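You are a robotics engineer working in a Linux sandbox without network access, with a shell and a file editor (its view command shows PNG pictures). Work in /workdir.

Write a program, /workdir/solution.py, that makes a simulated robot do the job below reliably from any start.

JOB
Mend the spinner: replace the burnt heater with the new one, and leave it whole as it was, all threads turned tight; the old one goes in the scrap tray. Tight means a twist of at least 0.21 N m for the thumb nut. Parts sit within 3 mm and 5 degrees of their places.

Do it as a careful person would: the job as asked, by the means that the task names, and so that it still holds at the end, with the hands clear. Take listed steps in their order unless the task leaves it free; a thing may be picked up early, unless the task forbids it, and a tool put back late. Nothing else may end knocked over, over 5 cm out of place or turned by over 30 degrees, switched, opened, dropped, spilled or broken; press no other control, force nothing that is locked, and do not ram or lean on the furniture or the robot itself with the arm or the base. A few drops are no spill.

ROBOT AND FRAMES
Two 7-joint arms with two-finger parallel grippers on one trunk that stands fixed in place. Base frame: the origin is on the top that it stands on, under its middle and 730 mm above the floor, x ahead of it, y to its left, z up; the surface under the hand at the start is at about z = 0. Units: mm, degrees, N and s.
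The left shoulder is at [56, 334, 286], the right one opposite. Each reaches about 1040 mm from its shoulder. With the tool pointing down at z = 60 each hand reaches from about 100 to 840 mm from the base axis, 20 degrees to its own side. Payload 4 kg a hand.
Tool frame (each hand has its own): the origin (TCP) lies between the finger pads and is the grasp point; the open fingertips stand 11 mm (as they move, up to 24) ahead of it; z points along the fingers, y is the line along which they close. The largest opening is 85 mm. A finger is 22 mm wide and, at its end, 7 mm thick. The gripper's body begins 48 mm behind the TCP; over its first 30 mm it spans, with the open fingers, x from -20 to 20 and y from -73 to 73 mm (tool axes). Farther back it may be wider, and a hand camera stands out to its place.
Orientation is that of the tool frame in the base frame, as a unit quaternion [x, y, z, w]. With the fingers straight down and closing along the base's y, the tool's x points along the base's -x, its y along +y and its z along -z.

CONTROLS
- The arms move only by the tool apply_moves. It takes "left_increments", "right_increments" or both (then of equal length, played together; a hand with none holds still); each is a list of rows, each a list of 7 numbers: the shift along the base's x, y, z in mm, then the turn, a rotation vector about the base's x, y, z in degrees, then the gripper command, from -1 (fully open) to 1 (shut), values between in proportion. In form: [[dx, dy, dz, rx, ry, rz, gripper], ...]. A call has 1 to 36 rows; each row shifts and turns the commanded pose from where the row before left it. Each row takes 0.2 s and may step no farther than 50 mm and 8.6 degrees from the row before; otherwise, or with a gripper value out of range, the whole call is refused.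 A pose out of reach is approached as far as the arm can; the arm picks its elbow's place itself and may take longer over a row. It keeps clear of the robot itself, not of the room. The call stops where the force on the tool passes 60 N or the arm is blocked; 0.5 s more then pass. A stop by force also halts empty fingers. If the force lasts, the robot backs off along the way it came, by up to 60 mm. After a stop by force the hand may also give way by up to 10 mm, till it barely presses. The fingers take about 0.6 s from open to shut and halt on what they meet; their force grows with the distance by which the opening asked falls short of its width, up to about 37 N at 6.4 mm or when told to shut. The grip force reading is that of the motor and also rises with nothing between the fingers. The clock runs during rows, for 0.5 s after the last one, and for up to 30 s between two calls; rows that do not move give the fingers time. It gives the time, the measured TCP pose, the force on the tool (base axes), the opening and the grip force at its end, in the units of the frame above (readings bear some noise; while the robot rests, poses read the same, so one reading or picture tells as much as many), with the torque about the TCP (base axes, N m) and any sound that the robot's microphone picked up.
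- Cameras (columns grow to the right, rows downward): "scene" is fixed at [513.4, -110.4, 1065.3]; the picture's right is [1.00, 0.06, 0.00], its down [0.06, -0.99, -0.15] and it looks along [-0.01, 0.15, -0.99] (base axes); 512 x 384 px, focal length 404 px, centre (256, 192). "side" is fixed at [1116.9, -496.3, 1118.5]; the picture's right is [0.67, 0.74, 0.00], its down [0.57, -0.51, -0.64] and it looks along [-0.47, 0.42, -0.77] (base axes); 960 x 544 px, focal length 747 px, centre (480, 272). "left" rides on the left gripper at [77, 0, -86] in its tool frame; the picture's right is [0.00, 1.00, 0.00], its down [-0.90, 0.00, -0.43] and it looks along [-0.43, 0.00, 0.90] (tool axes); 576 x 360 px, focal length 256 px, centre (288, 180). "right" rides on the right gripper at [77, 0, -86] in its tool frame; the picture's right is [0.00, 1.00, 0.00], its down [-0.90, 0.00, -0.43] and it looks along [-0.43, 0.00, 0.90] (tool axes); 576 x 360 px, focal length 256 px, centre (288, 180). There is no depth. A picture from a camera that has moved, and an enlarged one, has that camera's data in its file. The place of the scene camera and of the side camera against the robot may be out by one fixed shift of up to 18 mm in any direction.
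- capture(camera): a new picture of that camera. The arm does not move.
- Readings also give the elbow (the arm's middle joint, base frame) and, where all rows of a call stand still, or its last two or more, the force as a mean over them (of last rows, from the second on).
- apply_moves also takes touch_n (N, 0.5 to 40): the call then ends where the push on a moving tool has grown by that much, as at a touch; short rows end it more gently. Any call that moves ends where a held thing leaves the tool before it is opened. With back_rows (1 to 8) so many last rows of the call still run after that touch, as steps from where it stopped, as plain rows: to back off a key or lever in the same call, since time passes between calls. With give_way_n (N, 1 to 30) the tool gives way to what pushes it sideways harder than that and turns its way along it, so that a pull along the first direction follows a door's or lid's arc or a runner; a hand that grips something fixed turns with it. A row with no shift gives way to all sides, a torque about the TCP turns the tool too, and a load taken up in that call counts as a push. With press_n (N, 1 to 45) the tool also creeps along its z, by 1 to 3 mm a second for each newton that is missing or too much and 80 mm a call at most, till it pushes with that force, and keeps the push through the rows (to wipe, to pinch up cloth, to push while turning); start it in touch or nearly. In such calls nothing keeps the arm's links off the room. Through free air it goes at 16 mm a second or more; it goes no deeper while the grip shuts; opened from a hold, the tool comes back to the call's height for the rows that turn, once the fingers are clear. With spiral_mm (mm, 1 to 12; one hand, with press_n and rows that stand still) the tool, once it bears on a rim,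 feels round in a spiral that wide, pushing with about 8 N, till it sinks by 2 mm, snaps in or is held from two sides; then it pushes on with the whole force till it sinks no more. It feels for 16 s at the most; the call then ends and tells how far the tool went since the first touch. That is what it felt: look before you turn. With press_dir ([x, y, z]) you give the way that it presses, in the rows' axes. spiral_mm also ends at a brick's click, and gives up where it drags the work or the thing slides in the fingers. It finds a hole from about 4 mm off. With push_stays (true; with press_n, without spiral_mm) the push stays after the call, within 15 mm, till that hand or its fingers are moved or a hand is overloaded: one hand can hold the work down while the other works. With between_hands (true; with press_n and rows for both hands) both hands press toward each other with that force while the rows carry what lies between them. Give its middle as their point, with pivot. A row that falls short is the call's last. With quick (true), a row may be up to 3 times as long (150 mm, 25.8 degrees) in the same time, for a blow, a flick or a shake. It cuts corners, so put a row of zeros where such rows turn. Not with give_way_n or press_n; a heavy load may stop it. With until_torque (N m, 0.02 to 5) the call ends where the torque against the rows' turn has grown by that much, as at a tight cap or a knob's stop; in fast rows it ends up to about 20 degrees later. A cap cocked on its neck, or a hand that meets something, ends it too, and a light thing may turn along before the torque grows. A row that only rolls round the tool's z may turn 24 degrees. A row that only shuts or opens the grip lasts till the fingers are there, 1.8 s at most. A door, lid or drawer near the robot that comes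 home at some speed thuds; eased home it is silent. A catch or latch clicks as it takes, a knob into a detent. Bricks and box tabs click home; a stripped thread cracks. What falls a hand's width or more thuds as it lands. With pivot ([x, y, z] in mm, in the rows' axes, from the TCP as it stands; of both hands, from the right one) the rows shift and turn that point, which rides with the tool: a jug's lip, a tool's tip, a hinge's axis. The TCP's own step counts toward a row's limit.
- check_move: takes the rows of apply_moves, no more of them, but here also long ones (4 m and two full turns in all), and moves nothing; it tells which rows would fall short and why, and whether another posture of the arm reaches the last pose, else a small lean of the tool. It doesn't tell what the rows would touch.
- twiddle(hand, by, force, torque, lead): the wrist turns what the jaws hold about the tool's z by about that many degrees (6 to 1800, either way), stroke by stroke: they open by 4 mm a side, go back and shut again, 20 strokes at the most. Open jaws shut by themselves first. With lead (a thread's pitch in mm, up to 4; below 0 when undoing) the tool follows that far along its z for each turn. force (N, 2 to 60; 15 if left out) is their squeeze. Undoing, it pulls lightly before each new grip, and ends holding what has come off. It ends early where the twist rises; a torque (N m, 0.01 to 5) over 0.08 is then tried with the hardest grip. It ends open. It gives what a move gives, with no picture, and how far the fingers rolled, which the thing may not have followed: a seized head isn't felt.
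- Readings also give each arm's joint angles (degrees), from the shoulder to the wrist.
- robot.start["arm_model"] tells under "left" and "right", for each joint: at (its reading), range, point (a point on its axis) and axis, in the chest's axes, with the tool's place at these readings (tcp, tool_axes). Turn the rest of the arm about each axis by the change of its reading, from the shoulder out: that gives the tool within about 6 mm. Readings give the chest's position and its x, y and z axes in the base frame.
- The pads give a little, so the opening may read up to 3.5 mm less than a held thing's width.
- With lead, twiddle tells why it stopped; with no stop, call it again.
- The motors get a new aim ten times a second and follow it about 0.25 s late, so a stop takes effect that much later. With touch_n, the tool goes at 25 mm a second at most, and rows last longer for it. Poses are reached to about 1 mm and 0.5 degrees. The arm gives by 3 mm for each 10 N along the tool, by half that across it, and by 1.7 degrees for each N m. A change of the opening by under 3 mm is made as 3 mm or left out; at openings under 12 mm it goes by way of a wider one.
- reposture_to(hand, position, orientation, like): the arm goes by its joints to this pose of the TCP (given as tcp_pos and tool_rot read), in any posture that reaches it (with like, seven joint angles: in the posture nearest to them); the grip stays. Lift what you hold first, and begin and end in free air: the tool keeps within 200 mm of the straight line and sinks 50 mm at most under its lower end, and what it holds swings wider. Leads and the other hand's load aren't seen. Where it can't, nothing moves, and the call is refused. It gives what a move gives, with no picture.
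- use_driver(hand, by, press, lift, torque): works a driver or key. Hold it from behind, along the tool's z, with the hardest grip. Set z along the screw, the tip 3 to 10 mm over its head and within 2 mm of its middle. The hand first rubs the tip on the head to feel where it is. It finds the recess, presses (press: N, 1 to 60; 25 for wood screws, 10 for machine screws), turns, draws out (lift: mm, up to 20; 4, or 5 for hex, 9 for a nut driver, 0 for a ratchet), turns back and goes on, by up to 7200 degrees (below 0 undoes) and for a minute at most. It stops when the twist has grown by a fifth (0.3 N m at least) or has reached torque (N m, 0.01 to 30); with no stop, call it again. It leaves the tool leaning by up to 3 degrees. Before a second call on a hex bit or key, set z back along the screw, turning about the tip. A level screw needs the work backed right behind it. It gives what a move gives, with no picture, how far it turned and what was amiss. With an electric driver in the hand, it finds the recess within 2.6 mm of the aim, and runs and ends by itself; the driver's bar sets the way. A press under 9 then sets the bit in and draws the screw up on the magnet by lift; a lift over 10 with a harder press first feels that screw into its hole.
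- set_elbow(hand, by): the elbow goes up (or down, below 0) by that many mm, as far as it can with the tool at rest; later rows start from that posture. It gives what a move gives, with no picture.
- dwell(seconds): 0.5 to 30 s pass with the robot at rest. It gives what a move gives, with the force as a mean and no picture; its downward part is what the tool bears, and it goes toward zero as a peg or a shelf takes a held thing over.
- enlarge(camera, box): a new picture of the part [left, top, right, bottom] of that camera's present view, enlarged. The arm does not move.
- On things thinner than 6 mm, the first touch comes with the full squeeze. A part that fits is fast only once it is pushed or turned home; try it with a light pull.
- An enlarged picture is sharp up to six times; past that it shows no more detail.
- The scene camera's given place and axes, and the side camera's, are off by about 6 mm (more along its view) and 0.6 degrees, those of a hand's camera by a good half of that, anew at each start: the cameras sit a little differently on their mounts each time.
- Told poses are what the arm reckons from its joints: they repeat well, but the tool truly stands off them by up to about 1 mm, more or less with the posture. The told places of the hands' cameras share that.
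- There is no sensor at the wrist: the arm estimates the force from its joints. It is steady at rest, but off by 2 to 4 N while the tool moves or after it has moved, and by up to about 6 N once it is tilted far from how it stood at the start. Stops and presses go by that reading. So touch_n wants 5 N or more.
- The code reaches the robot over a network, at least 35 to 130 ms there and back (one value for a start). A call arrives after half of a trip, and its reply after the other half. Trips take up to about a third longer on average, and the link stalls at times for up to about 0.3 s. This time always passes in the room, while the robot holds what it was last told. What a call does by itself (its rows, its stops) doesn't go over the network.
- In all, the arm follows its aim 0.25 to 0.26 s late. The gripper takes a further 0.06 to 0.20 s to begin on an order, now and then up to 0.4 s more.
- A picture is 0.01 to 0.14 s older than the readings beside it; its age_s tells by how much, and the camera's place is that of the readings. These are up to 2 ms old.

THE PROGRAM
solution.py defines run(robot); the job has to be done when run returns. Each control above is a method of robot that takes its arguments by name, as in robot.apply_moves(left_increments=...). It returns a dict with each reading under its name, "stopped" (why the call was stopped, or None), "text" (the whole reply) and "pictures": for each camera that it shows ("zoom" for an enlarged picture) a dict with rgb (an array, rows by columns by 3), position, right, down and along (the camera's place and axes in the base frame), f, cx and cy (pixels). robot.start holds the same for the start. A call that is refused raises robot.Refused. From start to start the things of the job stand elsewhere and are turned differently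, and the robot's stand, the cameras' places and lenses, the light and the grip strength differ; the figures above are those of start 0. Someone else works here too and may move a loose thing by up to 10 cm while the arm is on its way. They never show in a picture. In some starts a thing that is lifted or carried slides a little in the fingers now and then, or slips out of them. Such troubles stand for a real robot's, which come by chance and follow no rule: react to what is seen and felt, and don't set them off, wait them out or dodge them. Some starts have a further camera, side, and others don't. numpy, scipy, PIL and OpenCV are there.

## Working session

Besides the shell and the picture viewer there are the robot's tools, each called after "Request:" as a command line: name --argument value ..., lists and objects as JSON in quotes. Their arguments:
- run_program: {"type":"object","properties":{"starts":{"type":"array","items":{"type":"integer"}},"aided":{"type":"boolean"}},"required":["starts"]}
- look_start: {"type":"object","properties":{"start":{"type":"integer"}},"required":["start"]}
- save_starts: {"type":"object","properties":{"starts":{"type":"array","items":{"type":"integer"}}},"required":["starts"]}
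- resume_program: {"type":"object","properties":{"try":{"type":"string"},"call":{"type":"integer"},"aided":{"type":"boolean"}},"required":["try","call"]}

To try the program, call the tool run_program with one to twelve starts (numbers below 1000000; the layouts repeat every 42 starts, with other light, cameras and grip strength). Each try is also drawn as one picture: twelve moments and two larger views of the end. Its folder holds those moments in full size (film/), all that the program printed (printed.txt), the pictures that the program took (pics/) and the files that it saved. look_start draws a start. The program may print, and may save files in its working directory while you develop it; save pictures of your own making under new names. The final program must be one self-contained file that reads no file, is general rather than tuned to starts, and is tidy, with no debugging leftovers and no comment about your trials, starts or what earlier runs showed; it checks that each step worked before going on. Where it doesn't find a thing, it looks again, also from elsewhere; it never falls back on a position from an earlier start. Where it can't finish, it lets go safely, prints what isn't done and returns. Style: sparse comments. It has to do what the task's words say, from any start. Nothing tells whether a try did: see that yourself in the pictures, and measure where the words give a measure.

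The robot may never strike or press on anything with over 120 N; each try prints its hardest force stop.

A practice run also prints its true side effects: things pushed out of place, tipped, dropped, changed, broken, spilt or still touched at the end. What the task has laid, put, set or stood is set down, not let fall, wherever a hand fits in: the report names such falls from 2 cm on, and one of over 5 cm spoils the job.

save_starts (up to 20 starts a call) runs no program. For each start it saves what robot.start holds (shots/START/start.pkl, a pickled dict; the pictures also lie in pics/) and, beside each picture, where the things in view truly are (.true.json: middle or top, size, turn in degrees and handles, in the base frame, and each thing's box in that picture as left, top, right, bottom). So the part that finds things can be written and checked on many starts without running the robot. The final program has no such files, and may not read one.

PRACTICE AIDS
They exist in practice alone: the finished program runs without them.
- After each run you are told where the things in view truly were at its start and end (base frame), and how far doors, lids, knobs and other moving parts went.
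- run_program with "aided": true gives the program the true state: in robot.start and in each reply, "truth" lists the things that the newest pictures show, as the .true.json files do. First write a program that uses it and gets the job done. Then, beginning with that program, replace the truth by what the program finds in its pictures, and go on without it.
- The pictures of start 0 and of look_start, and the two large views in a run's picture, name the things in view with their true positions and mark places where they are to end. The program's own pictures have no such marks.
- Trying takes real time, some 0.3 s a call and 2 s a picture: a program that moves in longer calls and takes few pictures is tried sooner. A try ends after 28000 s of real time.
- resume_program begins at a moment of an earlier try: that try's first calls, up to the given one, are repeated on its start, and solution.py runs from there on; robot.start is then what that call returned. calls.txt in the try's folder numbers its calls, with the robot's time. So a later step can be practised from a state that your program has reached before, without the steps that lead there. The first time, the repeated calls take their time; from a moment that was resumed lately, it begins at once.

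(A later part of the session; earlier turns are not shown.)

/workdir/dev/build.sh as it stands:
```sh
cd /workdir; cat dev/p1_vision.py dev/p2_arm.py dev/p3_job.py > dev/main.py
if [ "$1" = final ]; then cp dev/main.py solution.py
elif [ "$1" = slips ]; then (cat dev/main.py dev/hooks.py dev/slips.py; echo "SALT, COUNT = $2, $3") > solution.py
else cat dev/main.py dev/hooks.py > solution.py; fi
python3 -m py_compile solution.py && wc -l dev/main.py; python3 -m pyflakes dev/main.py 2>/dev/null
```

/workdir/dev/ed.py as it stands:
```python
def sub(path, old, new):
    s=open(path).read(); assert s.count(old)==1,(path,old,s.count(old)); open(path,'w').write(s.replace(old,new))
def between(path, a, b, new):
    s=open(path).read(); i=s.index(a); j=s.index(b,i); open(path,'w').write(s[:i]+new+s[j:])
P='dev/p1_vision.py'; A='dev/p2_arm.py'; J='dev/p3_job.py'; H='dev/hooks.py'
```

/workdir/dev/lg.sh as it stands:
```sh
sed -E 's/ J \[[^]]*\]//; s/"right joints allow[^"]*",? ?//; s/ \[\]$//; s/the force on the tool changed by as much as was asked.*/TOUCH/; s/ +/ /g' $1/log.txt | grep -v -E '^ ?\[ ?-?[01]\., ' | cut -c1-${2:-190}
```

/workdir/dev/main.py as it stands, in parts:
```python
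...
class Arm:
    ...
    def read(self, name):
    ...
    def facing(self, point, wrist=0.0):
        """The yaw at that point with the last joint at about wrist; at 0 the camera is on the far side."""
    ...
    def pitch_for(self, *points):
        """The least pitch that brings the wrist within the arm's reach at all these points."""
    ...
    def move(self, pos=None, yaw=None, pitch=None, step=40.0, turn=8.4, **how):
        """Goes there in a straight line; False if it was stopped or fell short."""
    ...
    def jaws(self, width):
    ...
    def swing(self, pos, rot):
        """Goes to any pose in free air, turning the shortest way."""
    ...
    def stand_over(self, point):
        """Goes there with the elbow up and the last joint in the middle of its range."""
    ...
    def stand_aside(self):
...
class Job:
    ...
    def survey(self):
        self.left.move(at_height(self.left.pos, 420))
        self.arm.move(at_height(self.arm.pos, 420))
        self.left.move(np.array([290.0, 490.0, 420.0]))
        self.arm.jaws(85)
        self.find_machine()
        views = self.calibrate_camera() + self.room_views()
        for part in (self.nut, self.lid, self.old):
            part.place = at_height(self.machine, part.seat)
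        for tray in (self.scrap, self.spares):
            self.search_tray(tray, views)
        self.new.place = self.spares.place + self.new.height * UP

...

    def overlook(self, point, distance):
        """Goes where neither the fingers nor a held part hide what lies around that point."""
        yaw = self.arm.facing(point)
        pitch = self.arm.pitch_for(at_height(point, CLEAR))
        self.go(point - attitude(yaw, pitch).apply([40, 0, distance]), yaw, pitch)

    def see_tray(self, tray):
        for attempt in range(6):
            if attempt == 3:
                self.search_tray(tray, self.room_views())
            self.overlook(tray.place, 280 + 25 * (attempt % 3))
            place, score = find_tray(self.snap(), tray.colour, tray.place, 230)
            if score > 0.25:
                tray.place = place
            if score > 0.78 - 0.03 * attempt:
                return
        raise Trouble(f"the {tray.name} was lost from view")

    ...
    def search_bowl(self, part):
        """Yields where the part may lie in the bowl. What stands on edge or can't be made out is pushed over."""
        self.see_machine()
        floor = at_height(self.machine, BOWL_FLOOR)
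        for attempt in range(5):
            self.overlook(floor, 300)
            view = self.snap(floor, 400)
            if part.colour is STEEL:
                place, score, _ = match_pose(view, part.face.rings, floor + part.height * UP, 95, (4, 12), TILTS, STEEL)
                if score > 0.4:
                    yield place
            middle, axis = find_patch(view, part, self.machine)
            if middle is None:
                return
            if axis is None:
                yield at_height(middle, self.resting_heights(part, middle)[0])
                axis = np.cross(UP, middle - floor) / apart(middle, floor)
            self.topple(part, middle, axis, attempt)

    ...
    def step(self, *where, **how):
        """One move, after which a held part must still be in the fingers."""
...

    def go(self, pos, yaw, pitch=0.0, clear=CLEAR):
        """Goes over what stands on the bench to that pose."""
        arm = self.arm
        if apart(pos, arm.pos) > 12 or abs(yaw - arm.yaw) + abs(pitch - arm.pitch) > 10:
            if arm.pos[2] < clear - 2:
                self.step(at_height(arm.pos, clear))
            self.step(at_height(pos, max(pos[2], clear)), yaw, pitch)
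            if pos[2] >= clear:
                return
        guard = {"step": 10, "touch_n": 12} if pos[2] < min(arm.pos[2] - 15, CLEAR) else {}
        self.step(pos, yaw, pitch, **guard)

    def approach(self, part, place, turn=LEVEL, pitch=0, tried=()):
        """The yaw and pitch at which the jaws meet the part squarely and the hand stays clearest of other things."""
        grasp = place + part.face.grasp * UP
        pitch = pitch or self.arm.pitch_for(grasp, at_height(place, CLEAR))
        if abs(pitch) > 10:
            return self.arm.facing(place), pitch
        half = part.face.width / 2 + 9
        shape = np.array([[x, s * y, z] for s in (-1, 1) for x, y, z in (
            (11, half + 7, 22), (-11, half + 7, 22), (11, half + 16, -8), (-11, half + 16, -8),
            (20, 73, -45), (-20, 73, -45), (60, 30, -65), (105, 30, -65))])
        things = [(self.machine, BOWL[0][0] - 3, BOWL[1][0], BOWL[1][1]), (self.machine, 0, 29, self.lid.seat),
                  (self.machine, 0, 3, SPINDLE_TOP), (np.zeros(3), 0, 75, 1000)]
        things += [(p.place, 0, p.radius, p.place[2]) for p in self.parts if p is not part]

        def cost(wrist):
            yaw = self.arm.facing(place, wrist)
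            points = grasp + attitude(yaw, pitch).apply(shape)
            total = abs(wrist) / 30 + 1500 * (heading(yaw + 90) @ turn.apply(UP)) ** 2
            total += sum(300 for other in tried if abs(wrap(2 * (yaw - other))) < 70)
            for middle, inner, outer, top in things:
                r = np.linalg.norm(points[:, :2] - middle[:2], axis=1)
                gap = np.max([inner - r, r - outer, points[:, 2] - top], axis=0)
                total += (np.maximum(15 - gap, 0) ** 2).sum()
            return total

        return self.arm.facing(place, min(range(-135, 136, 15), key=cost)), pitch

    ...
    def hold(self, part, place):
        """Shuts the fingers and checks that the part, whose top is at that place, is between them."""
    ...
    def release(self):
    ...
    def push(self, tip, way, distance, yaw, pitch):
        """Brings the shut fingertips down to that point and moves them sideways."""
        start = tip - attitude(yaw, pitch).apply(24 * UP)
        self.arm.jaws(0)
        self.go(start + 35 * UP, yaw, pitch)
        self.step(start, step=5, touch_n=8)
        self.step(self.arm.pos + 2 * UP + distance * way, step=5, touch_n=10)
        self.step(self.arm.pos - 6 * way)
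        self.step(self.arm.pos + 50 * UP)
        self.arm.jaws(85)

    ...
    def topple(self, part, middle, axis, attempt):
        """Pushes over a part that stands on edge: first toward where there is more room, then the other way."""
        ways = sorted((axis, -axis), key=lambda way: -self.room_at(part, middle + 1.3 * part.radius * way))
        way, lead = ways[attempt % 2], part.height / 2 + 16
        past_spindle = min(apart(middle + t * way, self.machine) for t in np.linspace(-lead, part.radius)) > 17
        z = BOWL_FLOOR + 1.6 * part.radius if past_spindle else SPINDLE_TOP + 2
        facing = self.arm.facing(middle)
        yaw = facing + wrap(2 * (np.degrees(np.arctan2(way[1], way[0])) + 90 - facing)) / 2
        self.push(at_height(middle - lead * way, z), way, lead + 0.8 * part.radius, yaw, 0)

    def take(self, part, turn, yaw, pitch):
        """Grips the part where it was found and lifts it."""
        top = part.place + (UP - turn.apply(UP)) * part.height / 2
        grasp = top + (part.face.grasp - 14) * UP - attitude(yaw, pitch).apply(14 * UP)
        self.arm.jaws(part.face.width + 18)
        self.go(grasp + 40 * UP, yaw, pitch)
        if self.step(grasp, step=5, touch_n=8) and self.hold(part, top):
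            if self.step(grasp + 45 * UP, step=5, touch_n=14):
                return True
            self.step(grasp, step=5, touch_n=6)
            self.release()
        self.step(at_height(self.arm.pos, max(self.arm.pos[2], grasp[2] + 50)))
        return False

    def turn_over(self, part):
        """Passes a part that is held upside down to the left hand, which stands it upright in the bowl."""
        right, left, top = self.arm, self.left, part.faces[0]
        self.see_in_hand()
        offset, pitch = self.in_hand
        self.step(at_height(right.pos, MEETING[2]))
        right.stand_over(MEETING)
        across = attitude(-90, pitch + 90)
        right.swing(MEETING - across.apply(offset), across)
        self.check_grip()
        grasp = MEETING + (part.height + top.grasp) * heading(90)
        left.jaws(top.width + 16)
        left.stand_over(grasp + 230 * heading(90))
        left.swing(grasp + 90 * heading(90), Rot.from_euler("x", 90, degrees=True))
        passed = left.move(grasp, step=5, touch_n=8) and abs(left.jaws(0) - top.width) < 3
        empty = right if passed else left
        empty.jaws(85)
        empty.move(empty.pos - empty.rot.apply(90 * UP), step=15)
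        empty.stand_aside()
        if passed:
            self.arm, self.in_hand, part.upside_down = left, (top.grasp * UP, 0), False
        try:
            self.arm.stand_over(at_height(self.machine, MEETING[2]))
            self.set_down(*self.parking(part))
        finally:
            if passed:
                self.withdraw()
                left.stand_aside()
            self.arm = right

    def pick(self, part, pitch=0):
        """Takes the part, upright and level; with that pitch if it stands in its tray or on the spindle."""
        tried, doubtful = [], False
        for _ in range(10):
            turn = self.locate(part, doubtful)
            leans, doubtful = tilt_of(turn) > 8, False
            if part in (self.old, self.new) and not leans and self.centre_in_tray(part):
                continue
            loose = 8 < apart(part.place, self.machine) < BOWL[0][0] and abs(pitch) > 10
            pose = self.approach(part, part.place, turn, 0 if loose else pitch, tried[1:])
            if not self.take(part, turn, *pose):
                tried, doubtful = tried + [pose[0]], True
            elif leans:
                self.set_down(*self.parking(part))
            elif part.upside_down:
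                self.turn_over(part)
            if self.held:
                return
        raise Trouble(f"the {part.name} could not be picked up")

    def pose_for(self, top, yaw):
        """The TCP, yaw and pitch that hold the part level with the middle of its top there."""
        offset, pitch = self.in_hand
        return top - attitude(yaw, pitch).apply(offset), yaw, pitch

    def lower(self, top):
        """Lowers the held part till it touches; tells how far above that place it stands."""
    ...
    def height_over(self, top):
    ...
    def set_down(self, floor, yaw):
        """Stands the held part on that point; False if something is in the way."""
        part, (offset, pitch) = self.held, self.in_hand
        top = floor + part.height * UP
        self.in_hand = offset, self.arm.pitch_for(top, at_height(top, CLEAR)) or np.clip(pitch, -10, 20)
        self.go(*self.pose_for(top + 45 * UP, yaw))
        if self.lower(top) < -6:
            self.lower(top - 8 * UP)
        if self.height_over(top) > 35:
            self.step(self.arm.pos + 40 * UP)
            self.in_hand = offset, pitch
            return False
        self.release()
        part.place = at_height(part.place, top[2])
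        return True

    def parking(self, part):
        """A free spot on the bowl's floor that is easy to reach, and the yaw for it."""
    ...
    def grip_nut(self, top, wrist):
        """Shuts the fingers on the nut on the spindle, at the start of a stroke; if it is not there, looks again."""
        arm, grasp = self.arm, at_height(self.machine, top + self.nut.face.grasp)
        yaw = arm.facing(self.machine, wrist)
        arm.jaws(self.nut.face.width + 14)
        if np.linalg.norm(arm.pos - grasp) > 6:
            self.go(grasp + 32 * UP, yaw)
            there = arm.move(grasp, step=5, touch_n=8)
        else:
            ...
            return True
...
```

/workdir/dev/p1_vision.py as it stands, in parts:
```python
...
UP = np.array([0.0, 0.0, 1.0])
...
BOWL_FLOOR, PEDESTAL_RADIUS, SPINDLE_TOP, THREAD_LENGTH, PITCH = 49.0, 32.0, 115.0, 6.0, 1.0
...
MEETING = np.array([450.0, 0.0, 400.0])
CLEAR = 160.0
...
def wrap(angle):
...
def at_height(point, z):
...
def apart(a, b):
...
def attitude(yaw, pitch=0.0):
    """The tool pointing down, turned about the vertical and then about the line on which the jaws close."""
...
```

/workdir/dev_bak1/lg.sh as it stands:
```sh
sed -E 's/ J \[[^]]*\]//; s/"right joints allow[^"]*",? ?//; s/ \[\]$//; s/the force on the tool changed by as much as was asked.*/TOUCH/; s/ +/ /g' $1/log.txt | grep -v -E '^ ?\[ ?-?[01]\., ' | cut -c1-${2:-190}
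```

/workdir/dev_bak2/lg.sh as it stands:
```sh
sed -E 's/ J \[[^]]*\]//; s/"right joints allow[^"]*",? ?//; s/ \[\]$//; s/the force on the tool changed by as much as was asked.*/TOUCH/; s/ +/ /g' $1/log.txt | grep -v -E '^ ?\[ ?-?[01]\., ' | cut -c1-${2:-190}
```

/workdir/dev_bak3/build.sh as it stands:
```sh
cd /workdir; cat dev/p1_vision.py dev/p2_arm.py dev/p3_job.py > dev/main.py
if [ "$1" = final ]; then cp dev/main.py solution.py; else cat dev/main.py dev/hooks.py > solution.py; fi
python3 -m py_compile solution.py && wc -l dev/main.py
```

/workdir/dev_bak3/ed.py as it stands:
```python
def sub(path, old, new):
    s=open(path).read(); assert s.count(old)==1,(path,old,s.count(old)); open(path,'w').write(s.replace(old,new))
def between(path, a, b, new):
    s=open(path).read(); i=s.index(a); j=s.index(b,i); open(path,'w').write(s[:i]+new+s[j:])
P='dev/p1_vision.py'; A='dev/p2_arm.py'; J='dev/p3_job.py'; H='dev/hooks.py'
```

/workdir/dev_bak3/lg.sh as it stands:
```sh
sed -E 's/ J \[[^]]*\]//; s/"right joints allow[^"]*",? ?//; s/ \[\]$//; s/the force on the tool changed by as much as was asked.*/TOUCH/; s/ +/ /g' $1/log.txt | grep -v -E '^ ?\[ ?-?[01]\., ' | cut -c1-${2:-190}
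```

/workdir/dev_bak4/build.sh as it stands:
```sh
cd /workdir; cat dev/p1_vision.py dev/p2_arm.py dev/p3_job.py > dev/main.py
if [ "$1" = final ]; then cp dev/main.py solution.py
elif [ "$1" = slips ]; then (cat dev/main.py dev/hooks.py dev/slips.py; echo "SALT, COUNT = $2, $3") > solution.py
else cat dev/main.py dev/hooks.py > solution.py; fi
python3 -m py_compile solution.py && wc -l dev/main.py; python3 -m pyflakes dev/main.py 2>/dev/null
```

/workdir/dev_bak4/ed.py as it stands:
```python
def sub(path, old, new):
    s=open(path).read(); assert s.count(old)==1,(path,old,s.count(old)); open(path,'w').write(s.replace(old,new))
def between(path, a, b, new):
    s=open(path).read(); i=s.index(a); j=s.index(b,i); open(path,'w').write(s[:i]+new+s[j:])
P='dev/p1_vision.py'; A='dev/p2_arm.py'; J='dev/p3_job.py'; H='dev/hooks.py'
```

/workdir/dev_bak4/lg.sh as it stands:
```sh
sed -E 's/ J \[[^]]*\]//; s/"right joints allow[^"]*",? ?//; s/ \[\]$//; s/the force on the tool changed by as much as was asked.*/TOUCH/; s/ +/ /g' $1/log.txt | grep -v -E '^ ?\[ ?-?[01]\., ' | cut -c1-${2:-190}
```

```bash
cd /workdir && python3 - <<'E'
exec(open('dev/ed.py').read())
between(J,"    def overlook(self","    def see_tray(self",'''    def overlook(self, point, distance, lead=0):
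        """Goes that far over the point. With a lead, the point shows beyond a held part."""
        yaw = self.arm.facing(point)
        pitch = self.arm.pitch_for(at_height(point, CLEAR))
        self.go(point - attitude(yaw, pitch).apply([lead, 0, distance]), yaw, pitch)

''')
sub(J,"self.overlook(tray.place, 280 + 25 * (attempt % 3))","self.overlook(tray.place, 280 + 25 * (attempt % 3), 40)")
sub(J,"self.overlook(floor, 300)","self.overlook(floor, 280)")
between(J,"    def go(self","    def approach(self",'''    def go(self, pos, yaw, pitch=0.0, clear=CLEAR):
        """Goes over what stands on the bench to that pose; False if it did not get there."""
        arm = self.arm
        if apart(pos, arm.pos) > 12 or abs(yaw - arm.yaw) + abs(pitch - arm.pitch) > 10:
            if arm.pos[2] < clear - 2:
                self.step(at_height(arm.pos, clear))
            self.step(at_height(pos, max(pos[2], clear)), yaw, pitch)
            there = apart(pos, arm.pos) < 12 and abs(wrap(yaw - arm.yaw)) + abs(pitch - arm.pitch) < 10
            if pos[2] >= clear or not there:
                return there
        guard = {"step": 10, "touch_n": 12} if pos[2] < min(arm.pos[2] - 15, CLEAR) else {}
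        self.step(pos, yaw, pitch, **guard)
        return np.linalg.norm(pos - arm.pos) < 12

''')
between(J,"        self.go(start + 35 * UP, yaw, pitch)","        self.arm.jaws(85)\n\n    def centre_in",'''        if self.go(start + 35 * UP, yaw, pitch):
            self.step(start, step=5, touch_n=8)
            self.step(self.arm.pos + 2 * UP + distance * way, step=5, touch_n=10)
            self.step(self.arm.pos - 6 * way)
        self.step(self.arm.pos + 50 * UP)
''')
sub(J,"z = BOWL_FLOOR + 1.6 * part.radius if past_spindle","z = BOWL_FLOOR + 2 * part.radius - 6 if past_spindle")
sub(J,'''        self.go(grasp + 40 * UP, yaw, pitch)
        if self.step(grasp, step=5, touch_n=8) and self.hold(part, top):''','''        if self.go(grasp + 40 * UP, yaw, pitch) and self.step(grasp, step=5, touch_n=8) and self.hold(part, top):''')
sub(J,'''        empty.stand_aside()
        if passed:''','''        for arm in (right, left):
            spot = MEETING + [0, 0.8 * arm.shoulder[1], 0]
            arm.swing(spot, attitude(arm.facing(spot)))
        empty.stand_aside()
        if passed:''')
sub(J,'''            self.arm.stand_over(at_height(self.machine, MEETING[2]))
            self.set_down''','''            above = at_height(self.machine, MEETING[2])
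            self.step(above, self.arm.facing(above), self.arm.pitch_for(above))
            self.set_down''')
sub(J,'''        self.go(*self.pose_for(top + 45 * UP, yaw))
        if self.lower(top) < -6:
            self.lower(top - 8 * UP)
        if self.height_over(top) > 35:''','''        there = self.go(*self.pose_for(top + 45 * UP, yaw))
        if there and self.lower(top) < -6:
            self.lower(top - 8 * UP)
        if not there or self.height_over(top) > 35:''')
sub(J,'''            self.go(grasp + 32 * UP, yaw)
            there = arm.move(grasp, step=5, touch_n=8)''','''            there = self.go(grasp + 32 * UP, yaw) and arm.move(grasp, step=5, touch_n=8)''')
sub(J,'''        try:
            if self.held:
                self.set_down(*self.parking(self.held))
        except Slipped as slip:
            print(slip)
        if self.held:
            self.step(self.arm.pos - self.arm.pos[2] * UP, step=5, touch_n=6)
            self.release()
''','''        try:
            if self.held and not self.set_down(*self.parking(self.held)):
                self.step(at_height(self.arm.pos, 0), step=5, touch_n=6)
                self.release()
        except Slipped as slip:
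            print(slip)
''')
E
sh dev/build.sh slips 2 2
```

```text
1109 dev/main.py
```

Request:
run_program --starts '[6,7,12,13,14,15,16,17]' --aided true

```text
start 6: the program ran to its end; ended at 704 s after 360 calls; force stops 0; side effects: none; picture: runs/024_start6/film.png
truly, at the start (base frame, mm): hire floss maker middle [474.0, 19.0, 58.0], turned -24.0 degrees; new heater middle [188.0, 100.0, 17.0], turned -22.0 degrees; spinner lid middle [474.0, 19.0, 92.0], turned -24.0 degrees; thumb nut middle [474.0, 19.0, 114.0], turned -24.0 degrees; burnt heater middle [474.0, 19.0, 71.0], turned -24.0 degrees; scrap tray top [788.0, 93.0, 4.0], turned -3.0 degrees; favour jar lid middle [400.0, 315.0, 81.0], turned -180.0 degrees; kraft party bag middle [240.0, 315.0, 59.0]; favour jar middle [400.0, 315.0, 43.0], turned -180.0 degrees; spares tray middle [189.0, 104.0, 11.0], turned -22.0 degrees
truly, at the end (base frame, mm): hire floss maker middle [474.0, 19.0, 58.0], turned -24.0 degrees; new heater middle [474.0, 19.0, 71.0], turned -21.0 degrees; spinner lid middle [475.0, 19.0, 92.0], turned -37.0 degrees; thumb nut middle [474.0, 19.0, 113.0], turned -7.0 degrees; burnt heater middle [789.0, 93.0, 17.0], turned -34.0 degrees; scrap tray top [788.0, 93.0, 4.0], turned -3.0 degrees; scrap tray middle [788.0, 93.0, 11.0], turned -3.0 degrees; floss maker leaflet middle [740.0, 310.0, 133.0], turned -1.0 degrees; favour jar lid middle [400.0, 315.0, 81.0], turned -180.0 degrees; kraft party bag middle [240.0, 315.0, 59.0]; favour jar middle [400.0, 315.0, 43.0], turned -180.0 degrees
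truly, parts that move: second chair seat turns from 0 (shut) to 360 (open) degrees: 0 at the start, 0 to 0 on the way, 0 at the end
the new heater slipped out of the fingers
the thumb nut slipped out of the fingers
The spinner is mended.

start 7: the program ran to its end; ended at 1153 s after 518 calls; force stops 0; side effects: none; picture: runs/024_start7/film.png
truly, at the start (base frame, mm): hire floss maker middle [336.0, -159.0, 58.0], turned -64.0 degrees; new heater middle [149.0, 118.0, 17.0], turned -60.0 degrees; spinner lid middle [336.0, -159.0, 92.0], turned -64.0 degrees; thumb nut middle [336.0, -159.0, 114.0], turned -64.0 degrees; burnt heater middle [336.0, -159.0, 71.0], turned -64.0 degrees; scrap tray top [623.0, -368.0, 4.0], turned -10.0 degrees; favour jar lid middle [506.0, 81.0, 81.0], turned 135.0 degrees; favour jar middle [506.0, 81.0, 43.0], turned 135.0 degrees; scrap tray middle [623.0, -368.0, 11.0], turned -10.0 degrees; kraft party bag middle [392.0, 194.0, 59.0]; floss maker leaflet middle [739.0, -167.0, 133.0], turned -45.0 degrees
truly, at the end (base frame, mm): hire floss maker middle [336.0, -159.0, 58.0], turned -64.0 degrees; new heater middle [337.0, -159.0, 71.0], turned 38.0 degrees; spinner lid middle [336.0, -158.0, 92.0], turned -100.0 degrees; thumb nut middle [336.0, -159.0, 113.0], turned -27.0 degrees; burnt heater middle [624.0, -368.0, 17.0], turned -100.0 degrees; scrap tray top [623.0, -368.0, 4.0], turned -10.0 degrees; scrap tray middle [623.0, -368.0, 11.0], turned -10.0 degrees; floss maker leaflet middle [739.0, -167.0, 133.0], turned -45.0 degrees
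the lid slipped out of the fingers
the new heater slipped out of the fingers
The spinner is mended.

start 12: the program ran to its end; ended at 673 s after 342 calls; force stops 0; side effects: none; picture: runs/024_start12/film.png
truly, at the start (base frame, mm): hire floss maker middle [372.0, -43.0, 58.0], turned -5.0 degrees; new heater middle [93.0, 164.0, 17.0], turned 19.0 degrees; spinner lid middle [372.0, -43.0, 92.0], turned -5.0 degrees; thumb nut middle [372.0, -43.0, 114.0], turned -5.0 degrees; burnt heater middle [372.0, -43.0, 71.0], turned -5.0 degrees; scrap tray top [743.0, 58.0, 4.0], turned 25.0 degrees; favour jar lid middle [350.0, 315.0, 81.0], turned -180.0 degrees; favour jar middle [350.0, 315.0, 43.0], turned -180.0 degrees; kraft party bag middle [190.0, 315.0, 59.0]; spares tray middle [92.0, 168.0, 11.0], turned 19.0 degrees
truly, at the end (base frame, mm): hire floss maker middle [372.0, -43.0, 58.0], turned -5.0 degrees; new heater middle [373.0, -43.0, 71.0], turned 25.0 degrees; spinner lid middle [372.0, -43.0, 92.0], turned -17.0 degrees; thumb nut middle [372.0, -43.0, 113.0], turned 46.0 degrees; burnt heater middle [745.0, 59.0, 17.0], turned -147.0 degrees; scrap tray top [743.0, 58.0, 4.0], turned 25.0 degrees; scrap tray middle [743.0, 58.0, 11.0], turned 25.0 degrees; floss maker leaflet middle [699.0, 300.0, 133.0], turned 1.0 degrees; favour jar lid middle [350.0, 315.0, 81.0], turned -180.0 degrees; kraft party bag middle [190.0, 315.0, 59.0]; favour jar middle [350.0, 315.0, 43.0], turned -180.0 degrees
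the burnt heater slipped out of the fingers
the new heater slipped out of the fingers
The spinner is mended.

start 13: the program ran to its end; ended at 1006 s after 494 calls; force stops 0; side effects: none; picture: runs/024_start13/film.png
truly, at the start (base frame, mm): hire floss maker middle [441.0, -58.0, 58.0], turned 16.0 degrees; new heater middle [156.0, 41.0, 17.0], turned -19.0 degrees; spinner lid middle [441.0, -58.0, 92.0], turned 16.0 degrees; thumb nut middle [441.0, -58.0, 114.0], turned 16.0 degrees; burnt heater middle [441.0, -58.0, 71.0], turned 16.0 degrees; scrap tray top [708.0, 58.0, 4.0], turned -12.0 degrees; favour jar lid middle [400.0, 315.0, 81.0], turned -180.0 degrees; favour jar middle [400.0, 315.0, 43.0], turned -180.0 degrees; kraft party bag middle [240.0, 315.0, 59.0]; floss maker leaflet middle [671.0, 289.0, 133.0], turned -4.0 degrees; spares tray middle [157.0, 45.0, 11.0], turned -19.0 degrees; scrap tray middle [708.0, 58.0, 11.0], turned -12.0 degrees
truly, at the end (base frame, mm): hire floss maker middle [441.0, -58.0, 58.0], turned 16.0 degrees; new heater middle [441.0, -57.0, 71.0], turned -60.0 degrees; spinner lid middle [441.0, -58.0, 92.0], turned 5.0 degrees; thumb nut middle [441.0, -58.0, 113.0], turned 67.0 degrees; burnt heater middle [712.0, 60.0, 17.0], turned 2.0 degrees; scrap tray top [708.0, 58.0, 4.0], turned -12.0 degrees; scrap tray middle [708.0, 58.0, 11.0], turned -12.0 degrees; floss maker leaflet middle [671.0, 289.0, 133.0], turned -4.0 degrees; favour jar lid middle [400.0, 315.0, 81.0], turned -180.0 degrees; kraft party bag middle [240.0, 315.0, 59.0]; favour jar middle [400.0, 315.0, 43.0], turned -180.0 degrees
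the lid slipped out of the fingers
the burnt heater slipped out of the fingers
The spinner is mended.

start 14: the program ran to its end; ended at 855 s after 440 calls; force stops 0; side effects: none; picture: runs/024_start14/film.png
truly, at the start (base frame, mm): hire floss maker middle [506.0, -19.0, 58.0], turned 19.0 degrees; new heater middle [165.0, 59.0, 17.0], turned 1.0 degrees; spinner lid middle [506.0, -19.0, 92.0], turned 19.0 degrees; thumb nut middle [506.0, -19.0, 114.0], turned 19.0 degrees; burnt heater middle [506.0, -19.0, 71.0], turned 19.0 degrees; scrap tray top [775.0, 84.0, 4.0], turned 7.0 degrees; favour jar lid middle [400.0, 315.0, 81.0], turned -180.0 degrees; favour jar middle [400.0, 315.0, 43.0], turned -180.0 degrees; floss maker leaflet middle [721.0, 298.0, 133.0], turned -2.0 degrees; kraft party bag middle [240.0, 315.0, 59.0]
truly, at the end (base frame, mm): hire floss maker middle [506.0, -19.0, 58.0], turned 19.0 degrees; new heater middle [505.0, -19.0, 71.0], turned -40.0 degrees; spinner lid middle [505.0, -19.0, 92.0], turned -63.0 degrees; thumb nut middle [506.0, -19.0, 113.0], turned 118.0 degrees; burnt heater middle [773.0, 82.0, 17.0], turned 15.0 degrees; scrap tray top [775.0, 84.0, 4.0], turned 7.0 degrees; scrap tray middle [775.0, 84.0, 11.0], turned 7.0 degrees; floss maker leaflet middle [721.0, 298.0, 133.0], turned -2.0 degrees; favour jar lid middle [400.0, 315.0, 81.0], turned -180.0 degrees; kraft party bag middle [240.0, 315.0, 59.0]; favour jar middle [400.0, 315.0, 43.0], turned -180.0 degrees
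the lid slipped out of the fingers
the thumb nut slipped out of the fingers
the thumb nut slipped out of the fingers
The spinner is mended.

start 15: the program ran to its end; ended at 771 s after 377 calls; force stops 0; side effects: none; picture: runs/024_start15/film.png
truly, at the start (base frame, mm): hire floss maker middle [380.0, -24.0, 58.0], turned 13.0 degrees; new heater middle [120.0, 139.0, 17.0], turned -16.0 degrees; spinner lid middle [380.0, -24.0, 92.0], turned 13.0 degrees; thumb nut middle [380.0, -24.0, 114.0], turned 13.0 degrees; burnt heater middle [380.0, -24.0, 71.0], turned 13.0 degrees; scrap tray top [721.0, 50.0, 4.0], turned 28.0 degrees; favour jar lid middle [350.0, 315.0, 81.0], turned -180.0 degrees; favour jar middle [350.0, 315.0, 43.0], turned -180.0 degrees; kraft party bag middle [190.0, 315.0, 59.0]; floss maker leaflet middle [652.0, 296.0, 133.0], turned -3.0 degrees; spares tray middle [121.0, 143.0, 11.0], turned -16.0 degrees; scrap tray middle [721.0, 50.0, 11.0], turned 28.0 degrees
truly, at the end (base frame, mm): hire floss maker middle [380.0, -24.0, 58.0], turned 13.0 degrees; new heater middle [380.0, -24.0, 71.0], turned -2.0 degrees; spinner lid middle [380.0, -24.0, 92.0], turned -44.0 degrees; thumb nut middle [380.0, -24.0, 113.0], turned 48.0 degrees; burnt heater middle [720.0, 48.0, 17.0], turned -1.0 degrees; scrap tray top [721.0, 50.0, 4.0], turned 28.0 degrees; scrap tray middle [721.0, 50.0, 11.0], turned 28.0 degrees; floss maker leaflet middle [652.0, 296.0, 133.0], turned -3.0 degrees; favour jar lid middle [350.0, 315.0, 81.0], turned -180.0 degrees; kraft party bag middle [190.0, 315.0, 59.0]; favour jar middle [350.0, 315.0, 43.0], turned -180.0 degrees
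the lid slipped out of the fingers
the new heater slipped out of the fingers
The spinner is mended.

start 16: the program ran to its end; ended at 795 s after 398 calls; force stops 0; side effects: none; picture: runs/024_start16/film.png
truly, at the start (base frame, mm): hire floss maker middle [281.0, -159.0, 58.0], turned -33.0 degrees; new heater middle [151.0, 130.0, 17.0], turned -45.0 degrees; spinner lid middle [281.0, -159.0, 92.0], turned -33.0 degrees; thumb nut middle [281.0, -159.0, 114.0], turned -33.0 degrees; burnt heater middle [281.0, -159.0, 71.0], turned -33.0 degrees; scrap tray top [566.0, -324.0, 4.0], turned -46.0 degrees; favour jar lid middle [506.0, 81.0, 81.0], turned 135.0 degrees; favour jar middle [506.0, 81.0, 43.0], turned 135.0 degrees; kraft party bag middle [392.0, 194.0, 59.0]
truly, at the end (base frame, mm): hire floss maker middle [281.0, -159.0, 58.0], turned -33.0 degrees; new heater middle [282.0, -159.0, 71.0], turned -87.0 degrees; spinner lid middle [281.0, -159.0, 92.0], turned -48.0 degrees; thumb nut middle [281.0, -159.0, 113.0], turned 49.0 degrees; burnt heater middle [567.0, -324.0, 17.0], turned -71.0 degrees; scrap tray top [566.0, -324.0, 4.0], turned -46.0 degrees; scrap tray middle [566.0, -324.0, 11.0], turned -46.0 degrees; floss maker leaflet middle [742.0, -206.0, 133.0], turned -47.0 degrees
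the lid slipped out of the fingers
the thumb nut slipped out of the fingers
The spinner is mended.

start 17: the program ran to its end; ended at 758 s after 390 calls; force stops 0; side effects: none; picture: runs/024_start17/film.png
truly, at the start (base frame, mm): hire floss maker middle [460.0, -42.0, 58.0], turned 1.0 degrees; new heater middle [162.0, 147.0, 17.0], turned -11.0 degrees; spinner lid middle [460.0, -42.0, 92.0], turned 1.0 degrees; thumb nut middle [460.0, -42.0, 114.0], turned 1.0 degrees; burnt heater middle [460.0, -42.0, 71.0], turned 1.0 degrees; scrap tray top [743.0, 52.0, 4.0], turned 2.0 degrees; favour jar lid middle [400.0, 315.0, 81.0], turned -180.0 degrees; favour jar middle [400.0, 315.0, 43.0], turned -180.0 degrees; floss maker leaflet middle [739.0, 309.0, 133.0], turned 1.0 degrees; kraft party bag middle [240.0, 315.0, 59.0]; scrap tray middle [743.0, 52.0, 11.0], turned 2.0 degrees
truly, at the end (base frame, mm): hire floss maker middle [460.0, -42.0, 58.0], turned 1.0 degrees; new heater middle [460.0, -42.0, 71.0], turned -141.0 degrees; spinner lid middle [460.0, -41.0, 92.0], turned -10.0 degrees; thumb nut middle [460.0, -42.0, 113.0], turned 41.0 degrees; burnt heater middle [744.0, 53.0, 17.0], turned -6.0 degrees; scrap tray top [743.0, 53.0, 4.0], turned 2.0 degrees; scrap tray middle [743.0, 53.0, 11.0], turned 2.0 degrees; floss maker leaflet middle [739.0, 309.0, 133.0], turned 1.0 degrees; favour jar lid middle [400.0, 315.0, 81.0], turned -180.0 degrees; kraft party bag middle [240.0, 315.0, 59.0]; favour jar middle [400.0, 315.0, 43.0], turned -180.0 degrees
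the lid slipped out of the fingers
the new heater slipped out of the fingers
The spinner is mended.
```

```bash
cd /workdir && python3 dev/sum.py runs/024_start* | grep -v -E 'EXC|slid' | cut -c1-150; grep -c -E "> (turn_over|topple)" runs/024_start*/log.txt | tr '\n' ' '; grep -h -E "leant|MOVED|out of reach" runs/024_start*/log.txt | cut -c1-200 | head
```

```text
024_start12 #342 t673 meas 12 err 2.8 tray 4 pick 7 gaps [5.3, 5.0] the burnt heater slipped out of the fingers | the new heater slipped out of the fi
     !!DROP burnt heater r 93
     < measure ((([460.2, -19.5, 107.1]), 'tilt 13.4'), 'TRUE', (([463., -19., 107.]), 13, 'age', 0))
     !!DROP new heater r 52
024_start13 #494 t1006 meas 19 err 7.7 tray 4 pick 7 gaps [16.0, 4.3] the lid slipped out of the fingers | the burnt heater slipped out of the fingers
     !!DROP lid r 8
     < measure (None, 'TRUE', (([506., -55., 75.]), 0, 'age', 0))
     !!DROP burnt heater r 73
     < measure ((([518.7, -16.4, 87.4]), 'tilt 34.2'), 'TRUE', (([518., -24., 88.]), 34, 'age', 0))
     < measure ((([518.8, -19.2, 83.4]), 'tilt 49.2'), 'TRUE', (([518., -24., 88.]), 34, 'age', 0))
     < measure ((([518.7, -19.5, 83. ]), 'tilt 45.6'), 'TRUE', (([518., -24., 88.]), 34, 'age', 0))
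     < measure ((([522.6, -19.3, 88. ]), 'tilt 34.3'), 'TRUE', (([519., -27., 89.]), 34, 'age', 0))
     < measure ((([522.3, -21.3, 84.9]), 'tilt 34.3'), 'TRUE', (([519., -27., 89.]), 34, 'age', 0))
     < hold (False, (([-2.1, -0. , 4.2]), (-0.008356826922668632)))
     < measure ((([522.3, -21.4, 85.1]), 'tilt 34.4'), 'TRUE', (([520., -27., 89.]), 34, 'age', 0))
024_start14 #440 t855 meas 16 err 0.6 tray 3 pick 8 gaps [2.9] the lid slipped out of the fingers | the thumb nut slipped out of the fingers | the thu
     !!DROP lid r 37
     < measure (None, 'TRUE', (([589., -14., 75.]), 180, 'age', 0))
     < measure ((([588.8, -13.9, 75. ]), 'tilt 180.0'), 'TRUE', (([589., -14., 75.]), 180, 'age', 0))
     #212 t403 appl 7[ 0. 0. 278.8 0. 0. 0. ] g1.00 -> [587.8, -14.8, 375.6] F [-1.1, 1.0, -1.7] Mz -0.06 w 55.7 42.5 ['right hand out of reach, appro
     !!DROP thumb nut r 40
     < measure (None, 'TRUE', (([519. , 55. , 66.5]), 180, 'age', 0))
     < measure ((([519.6, 55.3, 66. ]), 'tilt 180.0'), 'TRUE', (([519. , 55. , 66.5]), 180, 'age', 0))
024_start15 #377 t771 meas 13 err 0.7 tray 3 pick 7 gaps [] the lid slipped out of the fingers | the new heater slipped out of the fingers | OK
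     !!DROP lid r 25
     < measure (None, 'TRUE', (([450., -7., 75.]), 180, 'age', 0))
     < measure ((([450.7, -7.1, 75. ]), 'tilt 180.0'), 'TRUE', (([450., -7., 75.]), 180, 'age', 0))
     !!DROP new heater r 61
     #221 t489 appl 1[0. 0. 0. 0. 0. 0.] g-0.47 -> [327.2, 8.4, 159.3] F [0.5, -1.3, 0.5] Mz -0.13 w 63.2 0.0 'heard: thud']
024_start16 #398 t794 meas 14 err 0.5 tray 3 pick 7 gaps [24.3] the lid slipped out of the fingers | the thumb nut slipped out of the fingers | OK
     !!DROP lid r 8
     < measure (None, 'TRUE', (([ 347., -147., 75.]), 0, 'age', 0))
     !!DROP thumb nut r 30
     < measure (None, 'TRUE', (([286. , -81. , 66.5]), 180, 'age', 0))
     < measure ((([285.8, -80.9, 66. ]), 'tilt 180.0'), 'TRUE', (([286. , -81. , 66.5]), 180, 'age', 0))
024_start17 #390 t758 meas 13 err 2.0 tray 3 pick 7 gaps [4.8] the lid slipped out of the fingers | the new heater slipped out of the fingers | OK
     !!DROP lid r 21
     < measure (None, 'TRUE', (([541., -29., 75.]), 0, 'age', 0))
     !!DROP new heater r 54
     < measure ((([411. , -10.6, 79.8]), 'tilt 10.1'), 'TRUE', (([413., -12., 80.]), 10, 'age', 0))
     < is_tight False
     < is_tight False
024_start6 #360 t704 meas 14 err 2.9 tray 3 pick 7 gaps [7.6] the new heater slipped out of the fingers | the thumb nut slipped out of the fingers | O
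     < measure ((([790.6, 91.8, 30. ]), 'tilt 0.0'), 'TRUE', (([789., 93., 30.]), 0, 'age', 0))
     !!DROP new heater r 19
     < measure ((([456.1, 20.4, 84.7]), 'tilt 20.6'), 'TRUE', (([459., 21., 86.]), 20, 'age', 0))
     !!DROP thumb nut r 9
     < measure (None, 'TRUE', (([467. , 94. , 66.5]), 0, 'age', 0))
024_start7 #518 t1153 meas 20 err 3.6 tray 4 pick 7 gaps [7.8] the lid slipped out of the fingers | the new heater slipped out of the fingers | OK
     !!DROP lid r 25
     < measure (None, 'TRUE', (([ 425., -152., 75.]), 180, 'age', 0))
     < measure ((([ 425.3, -152.6, 75. ]), 'tilt 180.0'), 'TRUE', (([ 425., -152., 75.]), 180, 'age', 0))
     < hold (False, (([-0.3, -0. , 9. ]), (0.0)))
     < measure ((([ 425.1, -153.3, 75. ]), 'tilt 180.0'), 'TRUE', (([ 425., -153., 75.]), 180, 'age', 0))
     < hold (False, (([-0.3, -0. , 9. ]), (0.0)))
     < measure ((([ 424. , -153.6, 75. ]), 'tilt 180.0'), 'TRUE', (([ 424., -154., 75.]), 180, 'age', 0))
     !!DROP new heater r 35
     < measure (None, 'TRUE', (([ 311., -124., 83.]), 19, 'age', 0))
runs/024_start12/log.txt:0 runs/024_start13/log.txt:0 runs/024_start14/log.txt:2 runs/024_start15/log.txt:1 runs/024_start16/log.txt:1 runs/024_start17/log.txt:0 runs/024_start6/log.txt:0 runs/024_start7/log.txt:4     #212 t403 appl 7[  0.    0.  278.8   0.    0.    0. ] g1.00  -> [587.8, -14.8, 375.6] F [-1.1, 1.0, -1.7] Mz -0.06 w 55.7 42.5 J [ 31  53   0  10   0 117 -30] ['right hand out of reach, approached
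```

```bash
cd /workdir && sh dev/lg.sh runs/024_start7 160 | grep -B7 -A1 "hold (False" | grep -E '^ ?#|hold \(' | head -20;  sh dev/lg.sh runs/024_start17 130 | sed -n '/> tighten/,/< tighten/p' | sed -E 's/-> \[[^]]*\] //' | tail -62
```

```text
 #123 t296 appl 1[ 0. 0. 32.5 0. 0. 0. ] g-0.76 -> [425.5, -151.3, 160.2] F [-0.7, 0.4, -0.8] Mz 0.07 w 75.2 0.1
 #124 t299 appl 11[-0.3 -1.1 0. 0. 0. 89.9] g-0.76 -> [426.0, -152.8, 160.3] F [0.0, 0.9, 0.2] Mz -0.12 w 75.2 0.1
 #125 t301 appl 5[ -0.2 0.1 -44.1 0. 0. 0. ] g-0.76 {'touch_n': 12} -> [425.0, -152.7, 115.8] F [0.2, -0.2, 0.3] Mz 0.07 w 75.2 0.0
 #126 t303 appl 8[ 0.1 0. -39.9 0. 0. 0. ] g-0.76 {'touch_n': 8} -> [425.8, -152.2, 76.2] F [0.5, 0.3, 0.7] Mz 0.1 w 75.2 0.0
 #127 t309 appl 1[0. 0. 0. 0. 0. 0.] g1.00 -> [431.1, -151.6, 80.5] F [8.4, -0.2, 6.3] Mz 0.13 w 64.0 43.2
 #128 t311 appl 1[0. 0. 0. 0. 0. 0.] g-1.00 -> [430.8, -152.2, 81.0] F [-0.2, 0.4, -0.2] Mz -0.01 w 85.1 0.0
 < hold (False, (([-0.3, -0. , 9. ]), (0.0)))
 #129 t312 appl 2[ 0. 0. 45. 0. 0. 0.] g-1.00 -> [425.4, -152.7, 121.9] F [1.3, -0.8, 0.0] Mz 0.06 w 85.1 0.1
 #145 t329 appl 1[0. 0. 0. 0. 0. 0.] g-0.76 -> [426.1, -152.8, 127.7] F [0.7, -0.1, 0.8] Mz 0.01 w 75.2 0.0
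 #146 t330 appl 1[ -1. -0.4 -12. 0. 0. 0. ] g-0.76 -> [425.1, -153.5, 116.0] F [0.9, -0.1, -0.4] Mz -0.07 w 75.2 0.0
 #147 t332 appl 8[ 0. 0. -40. 0. 0. 0.] g-0.76 {'touch_n': 8} -> [425.7, -153.4, 75.8] F [1.6, -0.6, 0.5] Mz 0.14 w 75.2 0.0
 #148 t338 appl 1[0. 0. 0. 0. 0. 0.] g1.00 -> [431.0, -152.6, 79.5] F [10.6, 2.1, 5.2] Mz 0.2 w 64.0 42.8
 #149 t340 appl 1[0. 0. 0. 0. 0. 0.] g-1.00 -> [431.1, -152.6, 80.2] F [-0.1, 0.6, -0.4] Mz 0.02 w 85.1 0.0
 < hold (False, (([-0.3, -0. , 9. ]), (0.0)))
 #150 t341 appl 2[ 0. 0. 45.8 0. 0. 0. ] g-1.00 -> [425.1, -153.2, 122.0] F [-0.4, -0.2, -2.5] Mz -0.01 w 85.1 0.0
 #320 t641 appl 1[0. 0. 0. 0. 0. 0.] g1.00 F [0.9, -1.0, 0.7] Mz 0.26 w 28.1 36.3
 #321 t649 appl 36[ 0. 0. -0.8 0. 0. -300. ] g1.00 F [1.9, 0.9, 0.3] Mz 0.07 w 28.1 36.2
 #322 t650 appl 1[0. 0. 0. 0. 0. 0.] g0.02 F [1.9, 0.6, 0.3] Mz 0.03 w 42.1 0.0
 #323 t658 appl 36[ 0. 0. 0. 0. 0. 300.] g0.02 F [1.2, -0.3, 0.7] Mz -0.12 w 42.1 0.0
 #324 t659 appl 1[0. 0. 0. 0. 0. 0.] g1.00 F [1.2, -0.3, 0.9] Mz -0.15 w 28.1 36.2
 #325 t667 appl 36[ 0. 0. -0.8 0. 0. -300. ] g1.00 F [0.4, -0.9, 1.0] Mz -0.12 w 28.1 36.1
 #326 t668 appl 1[0. 0. 0. 0. 0. 0.] g0.02 F [0.2, -0.9, 0.6] Mz -0.08 w 42.1 0.0
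 #327 t675 appl 36[ 0. 0. -0.2 0. 0. 300. ] g0.02 F [2.1, -0.6, 0.7] Mz -0.1 w 42.1 0.1
 #328 t677 appl 1[0. 0. 0. 0. 0. 0.] g1.00 F [2.2, 0.7, 1.1] Mz -0.12 w 28.1 35.0
 #329 t679 appl 36[ 0. 0. -0.8 0. 0. -300. ] g1.00 {'until_torque': 0.35} F [0.3, -1.4, 0.2] Mz 0.16 w 28
 #330 t680 appl 1[0. 0. 0. 0. 0. 0.] g0.02 F [0.7, -1.3, 0.1] Mz 0.18 w 42.1 0.0
 #331 t682 appl 5[ 0. -0.2 -1.4 -0.1 -0.3 36. ] g0.02 F [1.3, -1.2, 1.4] Mz -0.06 w 42.1 0.1
 #332 t683 appl 1[0. 0. 0. 0. 0. 0.] g1.00 F [1.3, -1.4, 1.7] Mz -0.08 w 27.6 35.7
 > is_tight
 #333 t684 appl 2[ 0. 0. 0. 0. 0. -4.] g1.00 F [1.6, -1.5, 0.7] Mz -0.03 w 27.6 36.1
 #334 t685 appl 2[ 0. 0. 0. 0. 0. -4.] g1.00 F [1.8, -1.3, 0.0] Mz 0.04 w 27.6 35.9
 #335 t686 appl 2[ 0. 0. 0. 0. 0. -4.] g1.00 F [1.4, -1.5, -0.2] Mz 0.02 w 27.6 36.0
 #336 t687 appl 2[ 0. 0. 0. 0. 0. -4.] g1.00 F [2.4, -0.7, 0.1] Mz 0.02 w 27.6 35.8
 #337 t688 appl 2[ 0. 0. 0. 0. 0. -4.] g1.00 F [2.6, -0.2, -0.1] Mz -0.11 w 27.6 36.2
 #338 t689 appl 2[ 0. 0. 0. 0. 0. -4.] g1.00 F [2.8, 0.3, 1.0] Mz -0.1 w 27.6 35.7
 #339 t690 appl 2[ 0. 0. 0. 0. 0. -4.] g1.00 F [3.4, 0.0, 0.8] Mz -0.09 w 27.6 36.0
 #340 t691 appl 2[ 0. 0. 0. 0. 0. -4.] g1.00 F [2.9, -0.5, 1.4] Mz -0.02 w 27.6 35.7
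 #341 t692 appl 2[ 0. 0. 0. 0. 0. -4.] g1.00 F [2.7, 0.1, 2.2] Mz 0.01 w 27.6 36.0
 #342 t693 appl 2[ 0. 0. 0. 0. 0. -4.] g1.00 F [3.3, -0.2, 1.5] Mz -0.02 w 27.6 35.6
 #343 t694 appl 2[ 0. 0. 0. 0. 0. -4.] g1.00 F [4.3, -0.6, 1.2] Mz 0.05 w 27.6 35.5
 #344 t695 appl 2[ 0. 0. 0. 0. 0. -4.] g1.00 F [3.7, -0.5, 0.8] Mz 0.04 w 27.6 35.9
 #345 t696 appl 2[ 0. 0. 0. 0. 0. -4.] g1.00 F [3.1, -0.7, 0.7] Mz 0.06 w 27.6 35.8
 #346 t697 appl 2[ 0. 0. 0. 0. 0. -4.] g1.00 F [1.1, -0.4, 1.4] Mz 0.02 w 27.6 35.6
 < is_tight False
 #347 t706 appl 30[ 0. 0. 0. 0. 0. -244.] g1.00 {'until_torque': 0.35} F [2.2, -0.8, 0.4] Mz 0.05 w 27.6 
 #348 t706 appl 1[0. 0. 0. 0. 0. 0.] g0.02 F [1.3, -0.8, -0.9] Mz -0.12 w 41.1 0.0
 #349 t714 appl 36[ -0.1 -0.1 0.5 0. 0. 300. ] g0.02 F [1.4, -0.4, 0.3] Mz -0.11 w 41.1 0.2
 #350 t716 appl 1[0. 0. 0. 0. 0. 0.] g1.00 F [1.3, -0.2, 0.4] Mz -0.1 w 27.6 35.6
 > is_tight
 #351 t716 appl 2[ 0. 0. 0. 0. 0. -4.] g1.00 F [2.6, 0.0, -0.1] Mz -0.15 w 27.6 35.7
 #352 t718 appl 2[ 0. 0. 0. 0. 0. -4.] g1.00 F [2.6, -1.3, 0.9] Mz -0.03 w 27.6 35.8
 #353 t718 appl 2[ 0. 0. 0. 0. 0. -4.] g1.00 F [1.4, -0.9, 1.1] Mz 0.06 w 27.6 35.8
 #354 t720 appl 2[ 0. 0. 0. 0. 0. -4.] g1.00 F [1.1, -0.5, 0.7] Mz 0.13 w 27.6 35.8
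 #355 t720 appl 2[ 0. 0. 0. 0. 0. -4.] g1.00 F [1.6, -0.2, 0.4] Mz 0.08 w 27.6 36.4
 #356 t722 appl 2[ 0. 0. 0. 0. 0. -4.] g1.00 F [0.8, 0.3, 0.6] Mz -0.03 w 27.6 35.4
 #357 t723 appl 2[ 0. 0. 0. 0. 0. -4.] g1.00 F [1.5, -0.4, 0.9] Mz -0.03 w 27.6 36.0
 #358 t724 appl 2[ 0. 0. 0. 0. 0. -4.] g1.00 F [0.8, -0.7, 1.4] Mz -0.12 w 27.6 35.6
 #359 t725 appl 2[ 0. 0. 0. 0. 0. -4.] g1.00 F [1.1, -0.7, 1.1] Mz -0.02 w 27.3 36.3
 #360 t726 appl 2[ 0. 0. 0. 0. 0. -4.] g1.00 F [2.5, 0.3, 1.1] Mz 0.01 w 27.6 35.6
 #361 t727 appl 2[ 0. 0. 0. 0. 0. -4.] g1.00 F [2.4, -0.7, 0.6] Mz 0.15 w 27.6 35.8
 #362 t728 appl 2[ 0. 0. 0. 0. 0. -4.] g1.00 F [2.2, -0.7, 1.4] Mz 0.18 w 27.3 36.0
 #363 t729 appl 2[ 0. 0. 0. 0. 0. -4.] g1.00 F [2.0, -0.8, 0.9] Mz 0.23 w 27.3 35.2
 #364 t730 appl 2[ 0. 0. 0. 0. 0. -4.] g1.00 F [2.7, -1.1, 0.4] Mz 0.3 w 27.3 36.0
 < is_tight False
 #365 t731 appl 30[ 0. 0. 0. 0. 0. -244.] g1.00 {'until_torque': 0.35} F [3.2, -0.1, 0.6] Mz 0.01 w 27.3 
 #366 t732 appl 1[0. 0. 0. 0. 0. 0.] g0.02 F [3.5, 0.0, 0.6] Mz 0.11 w 41.6 0.0
 #367 t734 appl 9[-0.4 0.3 0.1 0. -0.2 72.6] g0.02 F [2.2, -0.9, -0.3] Mz 0.15 w 41.6 0.1
 #368 t735 appl 1[0. 0. 0. 0. 0. 0.] g1.00 F [2.3, -0.6, 0.9] Mz 0.19 w 27.6 35.4
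 > is_tight
 #369 t736 appl 2[ 0. 0. 0. 0. 0. -4.] g1.00 F [2.0, -1.2, -0.1] Mz 0.24 w 27.6 35.9
 #370 t737 appl 2[ 0. 0. 0. 0. 0.1 -4. ] g1.00 F [1.7, -2.5, -0.1] Mz 0.34 w 27.3 35.5
 #371 t738 appl 2[ 0. 0. 0. 0. 0. -4.] g1.00 F [1.1, -2.1, -0.4] Mz 0.55 w 27.3 36.3
 #372 t739 appl 2[ 0. 0. 0. 0. 0. -4.] g1.00 F [1.9, -2.1, -0.1] Mz 0.69 w 27.6 35.4
 #373 t740 appl 2[ 0. 0. 0. 0. 0. -4.] g1.00 F [2.2, -2.5, 0.9] Mz 0.61 w 27.6 35.5
 #374 t741 appl 2[ 0. 0. 0. 0. 0. -4.] g1.00 F [2.2, -1.8, 0.6] Mz 0.48 w 28.1 35.5
 < is_tight True
 < tighten True
```

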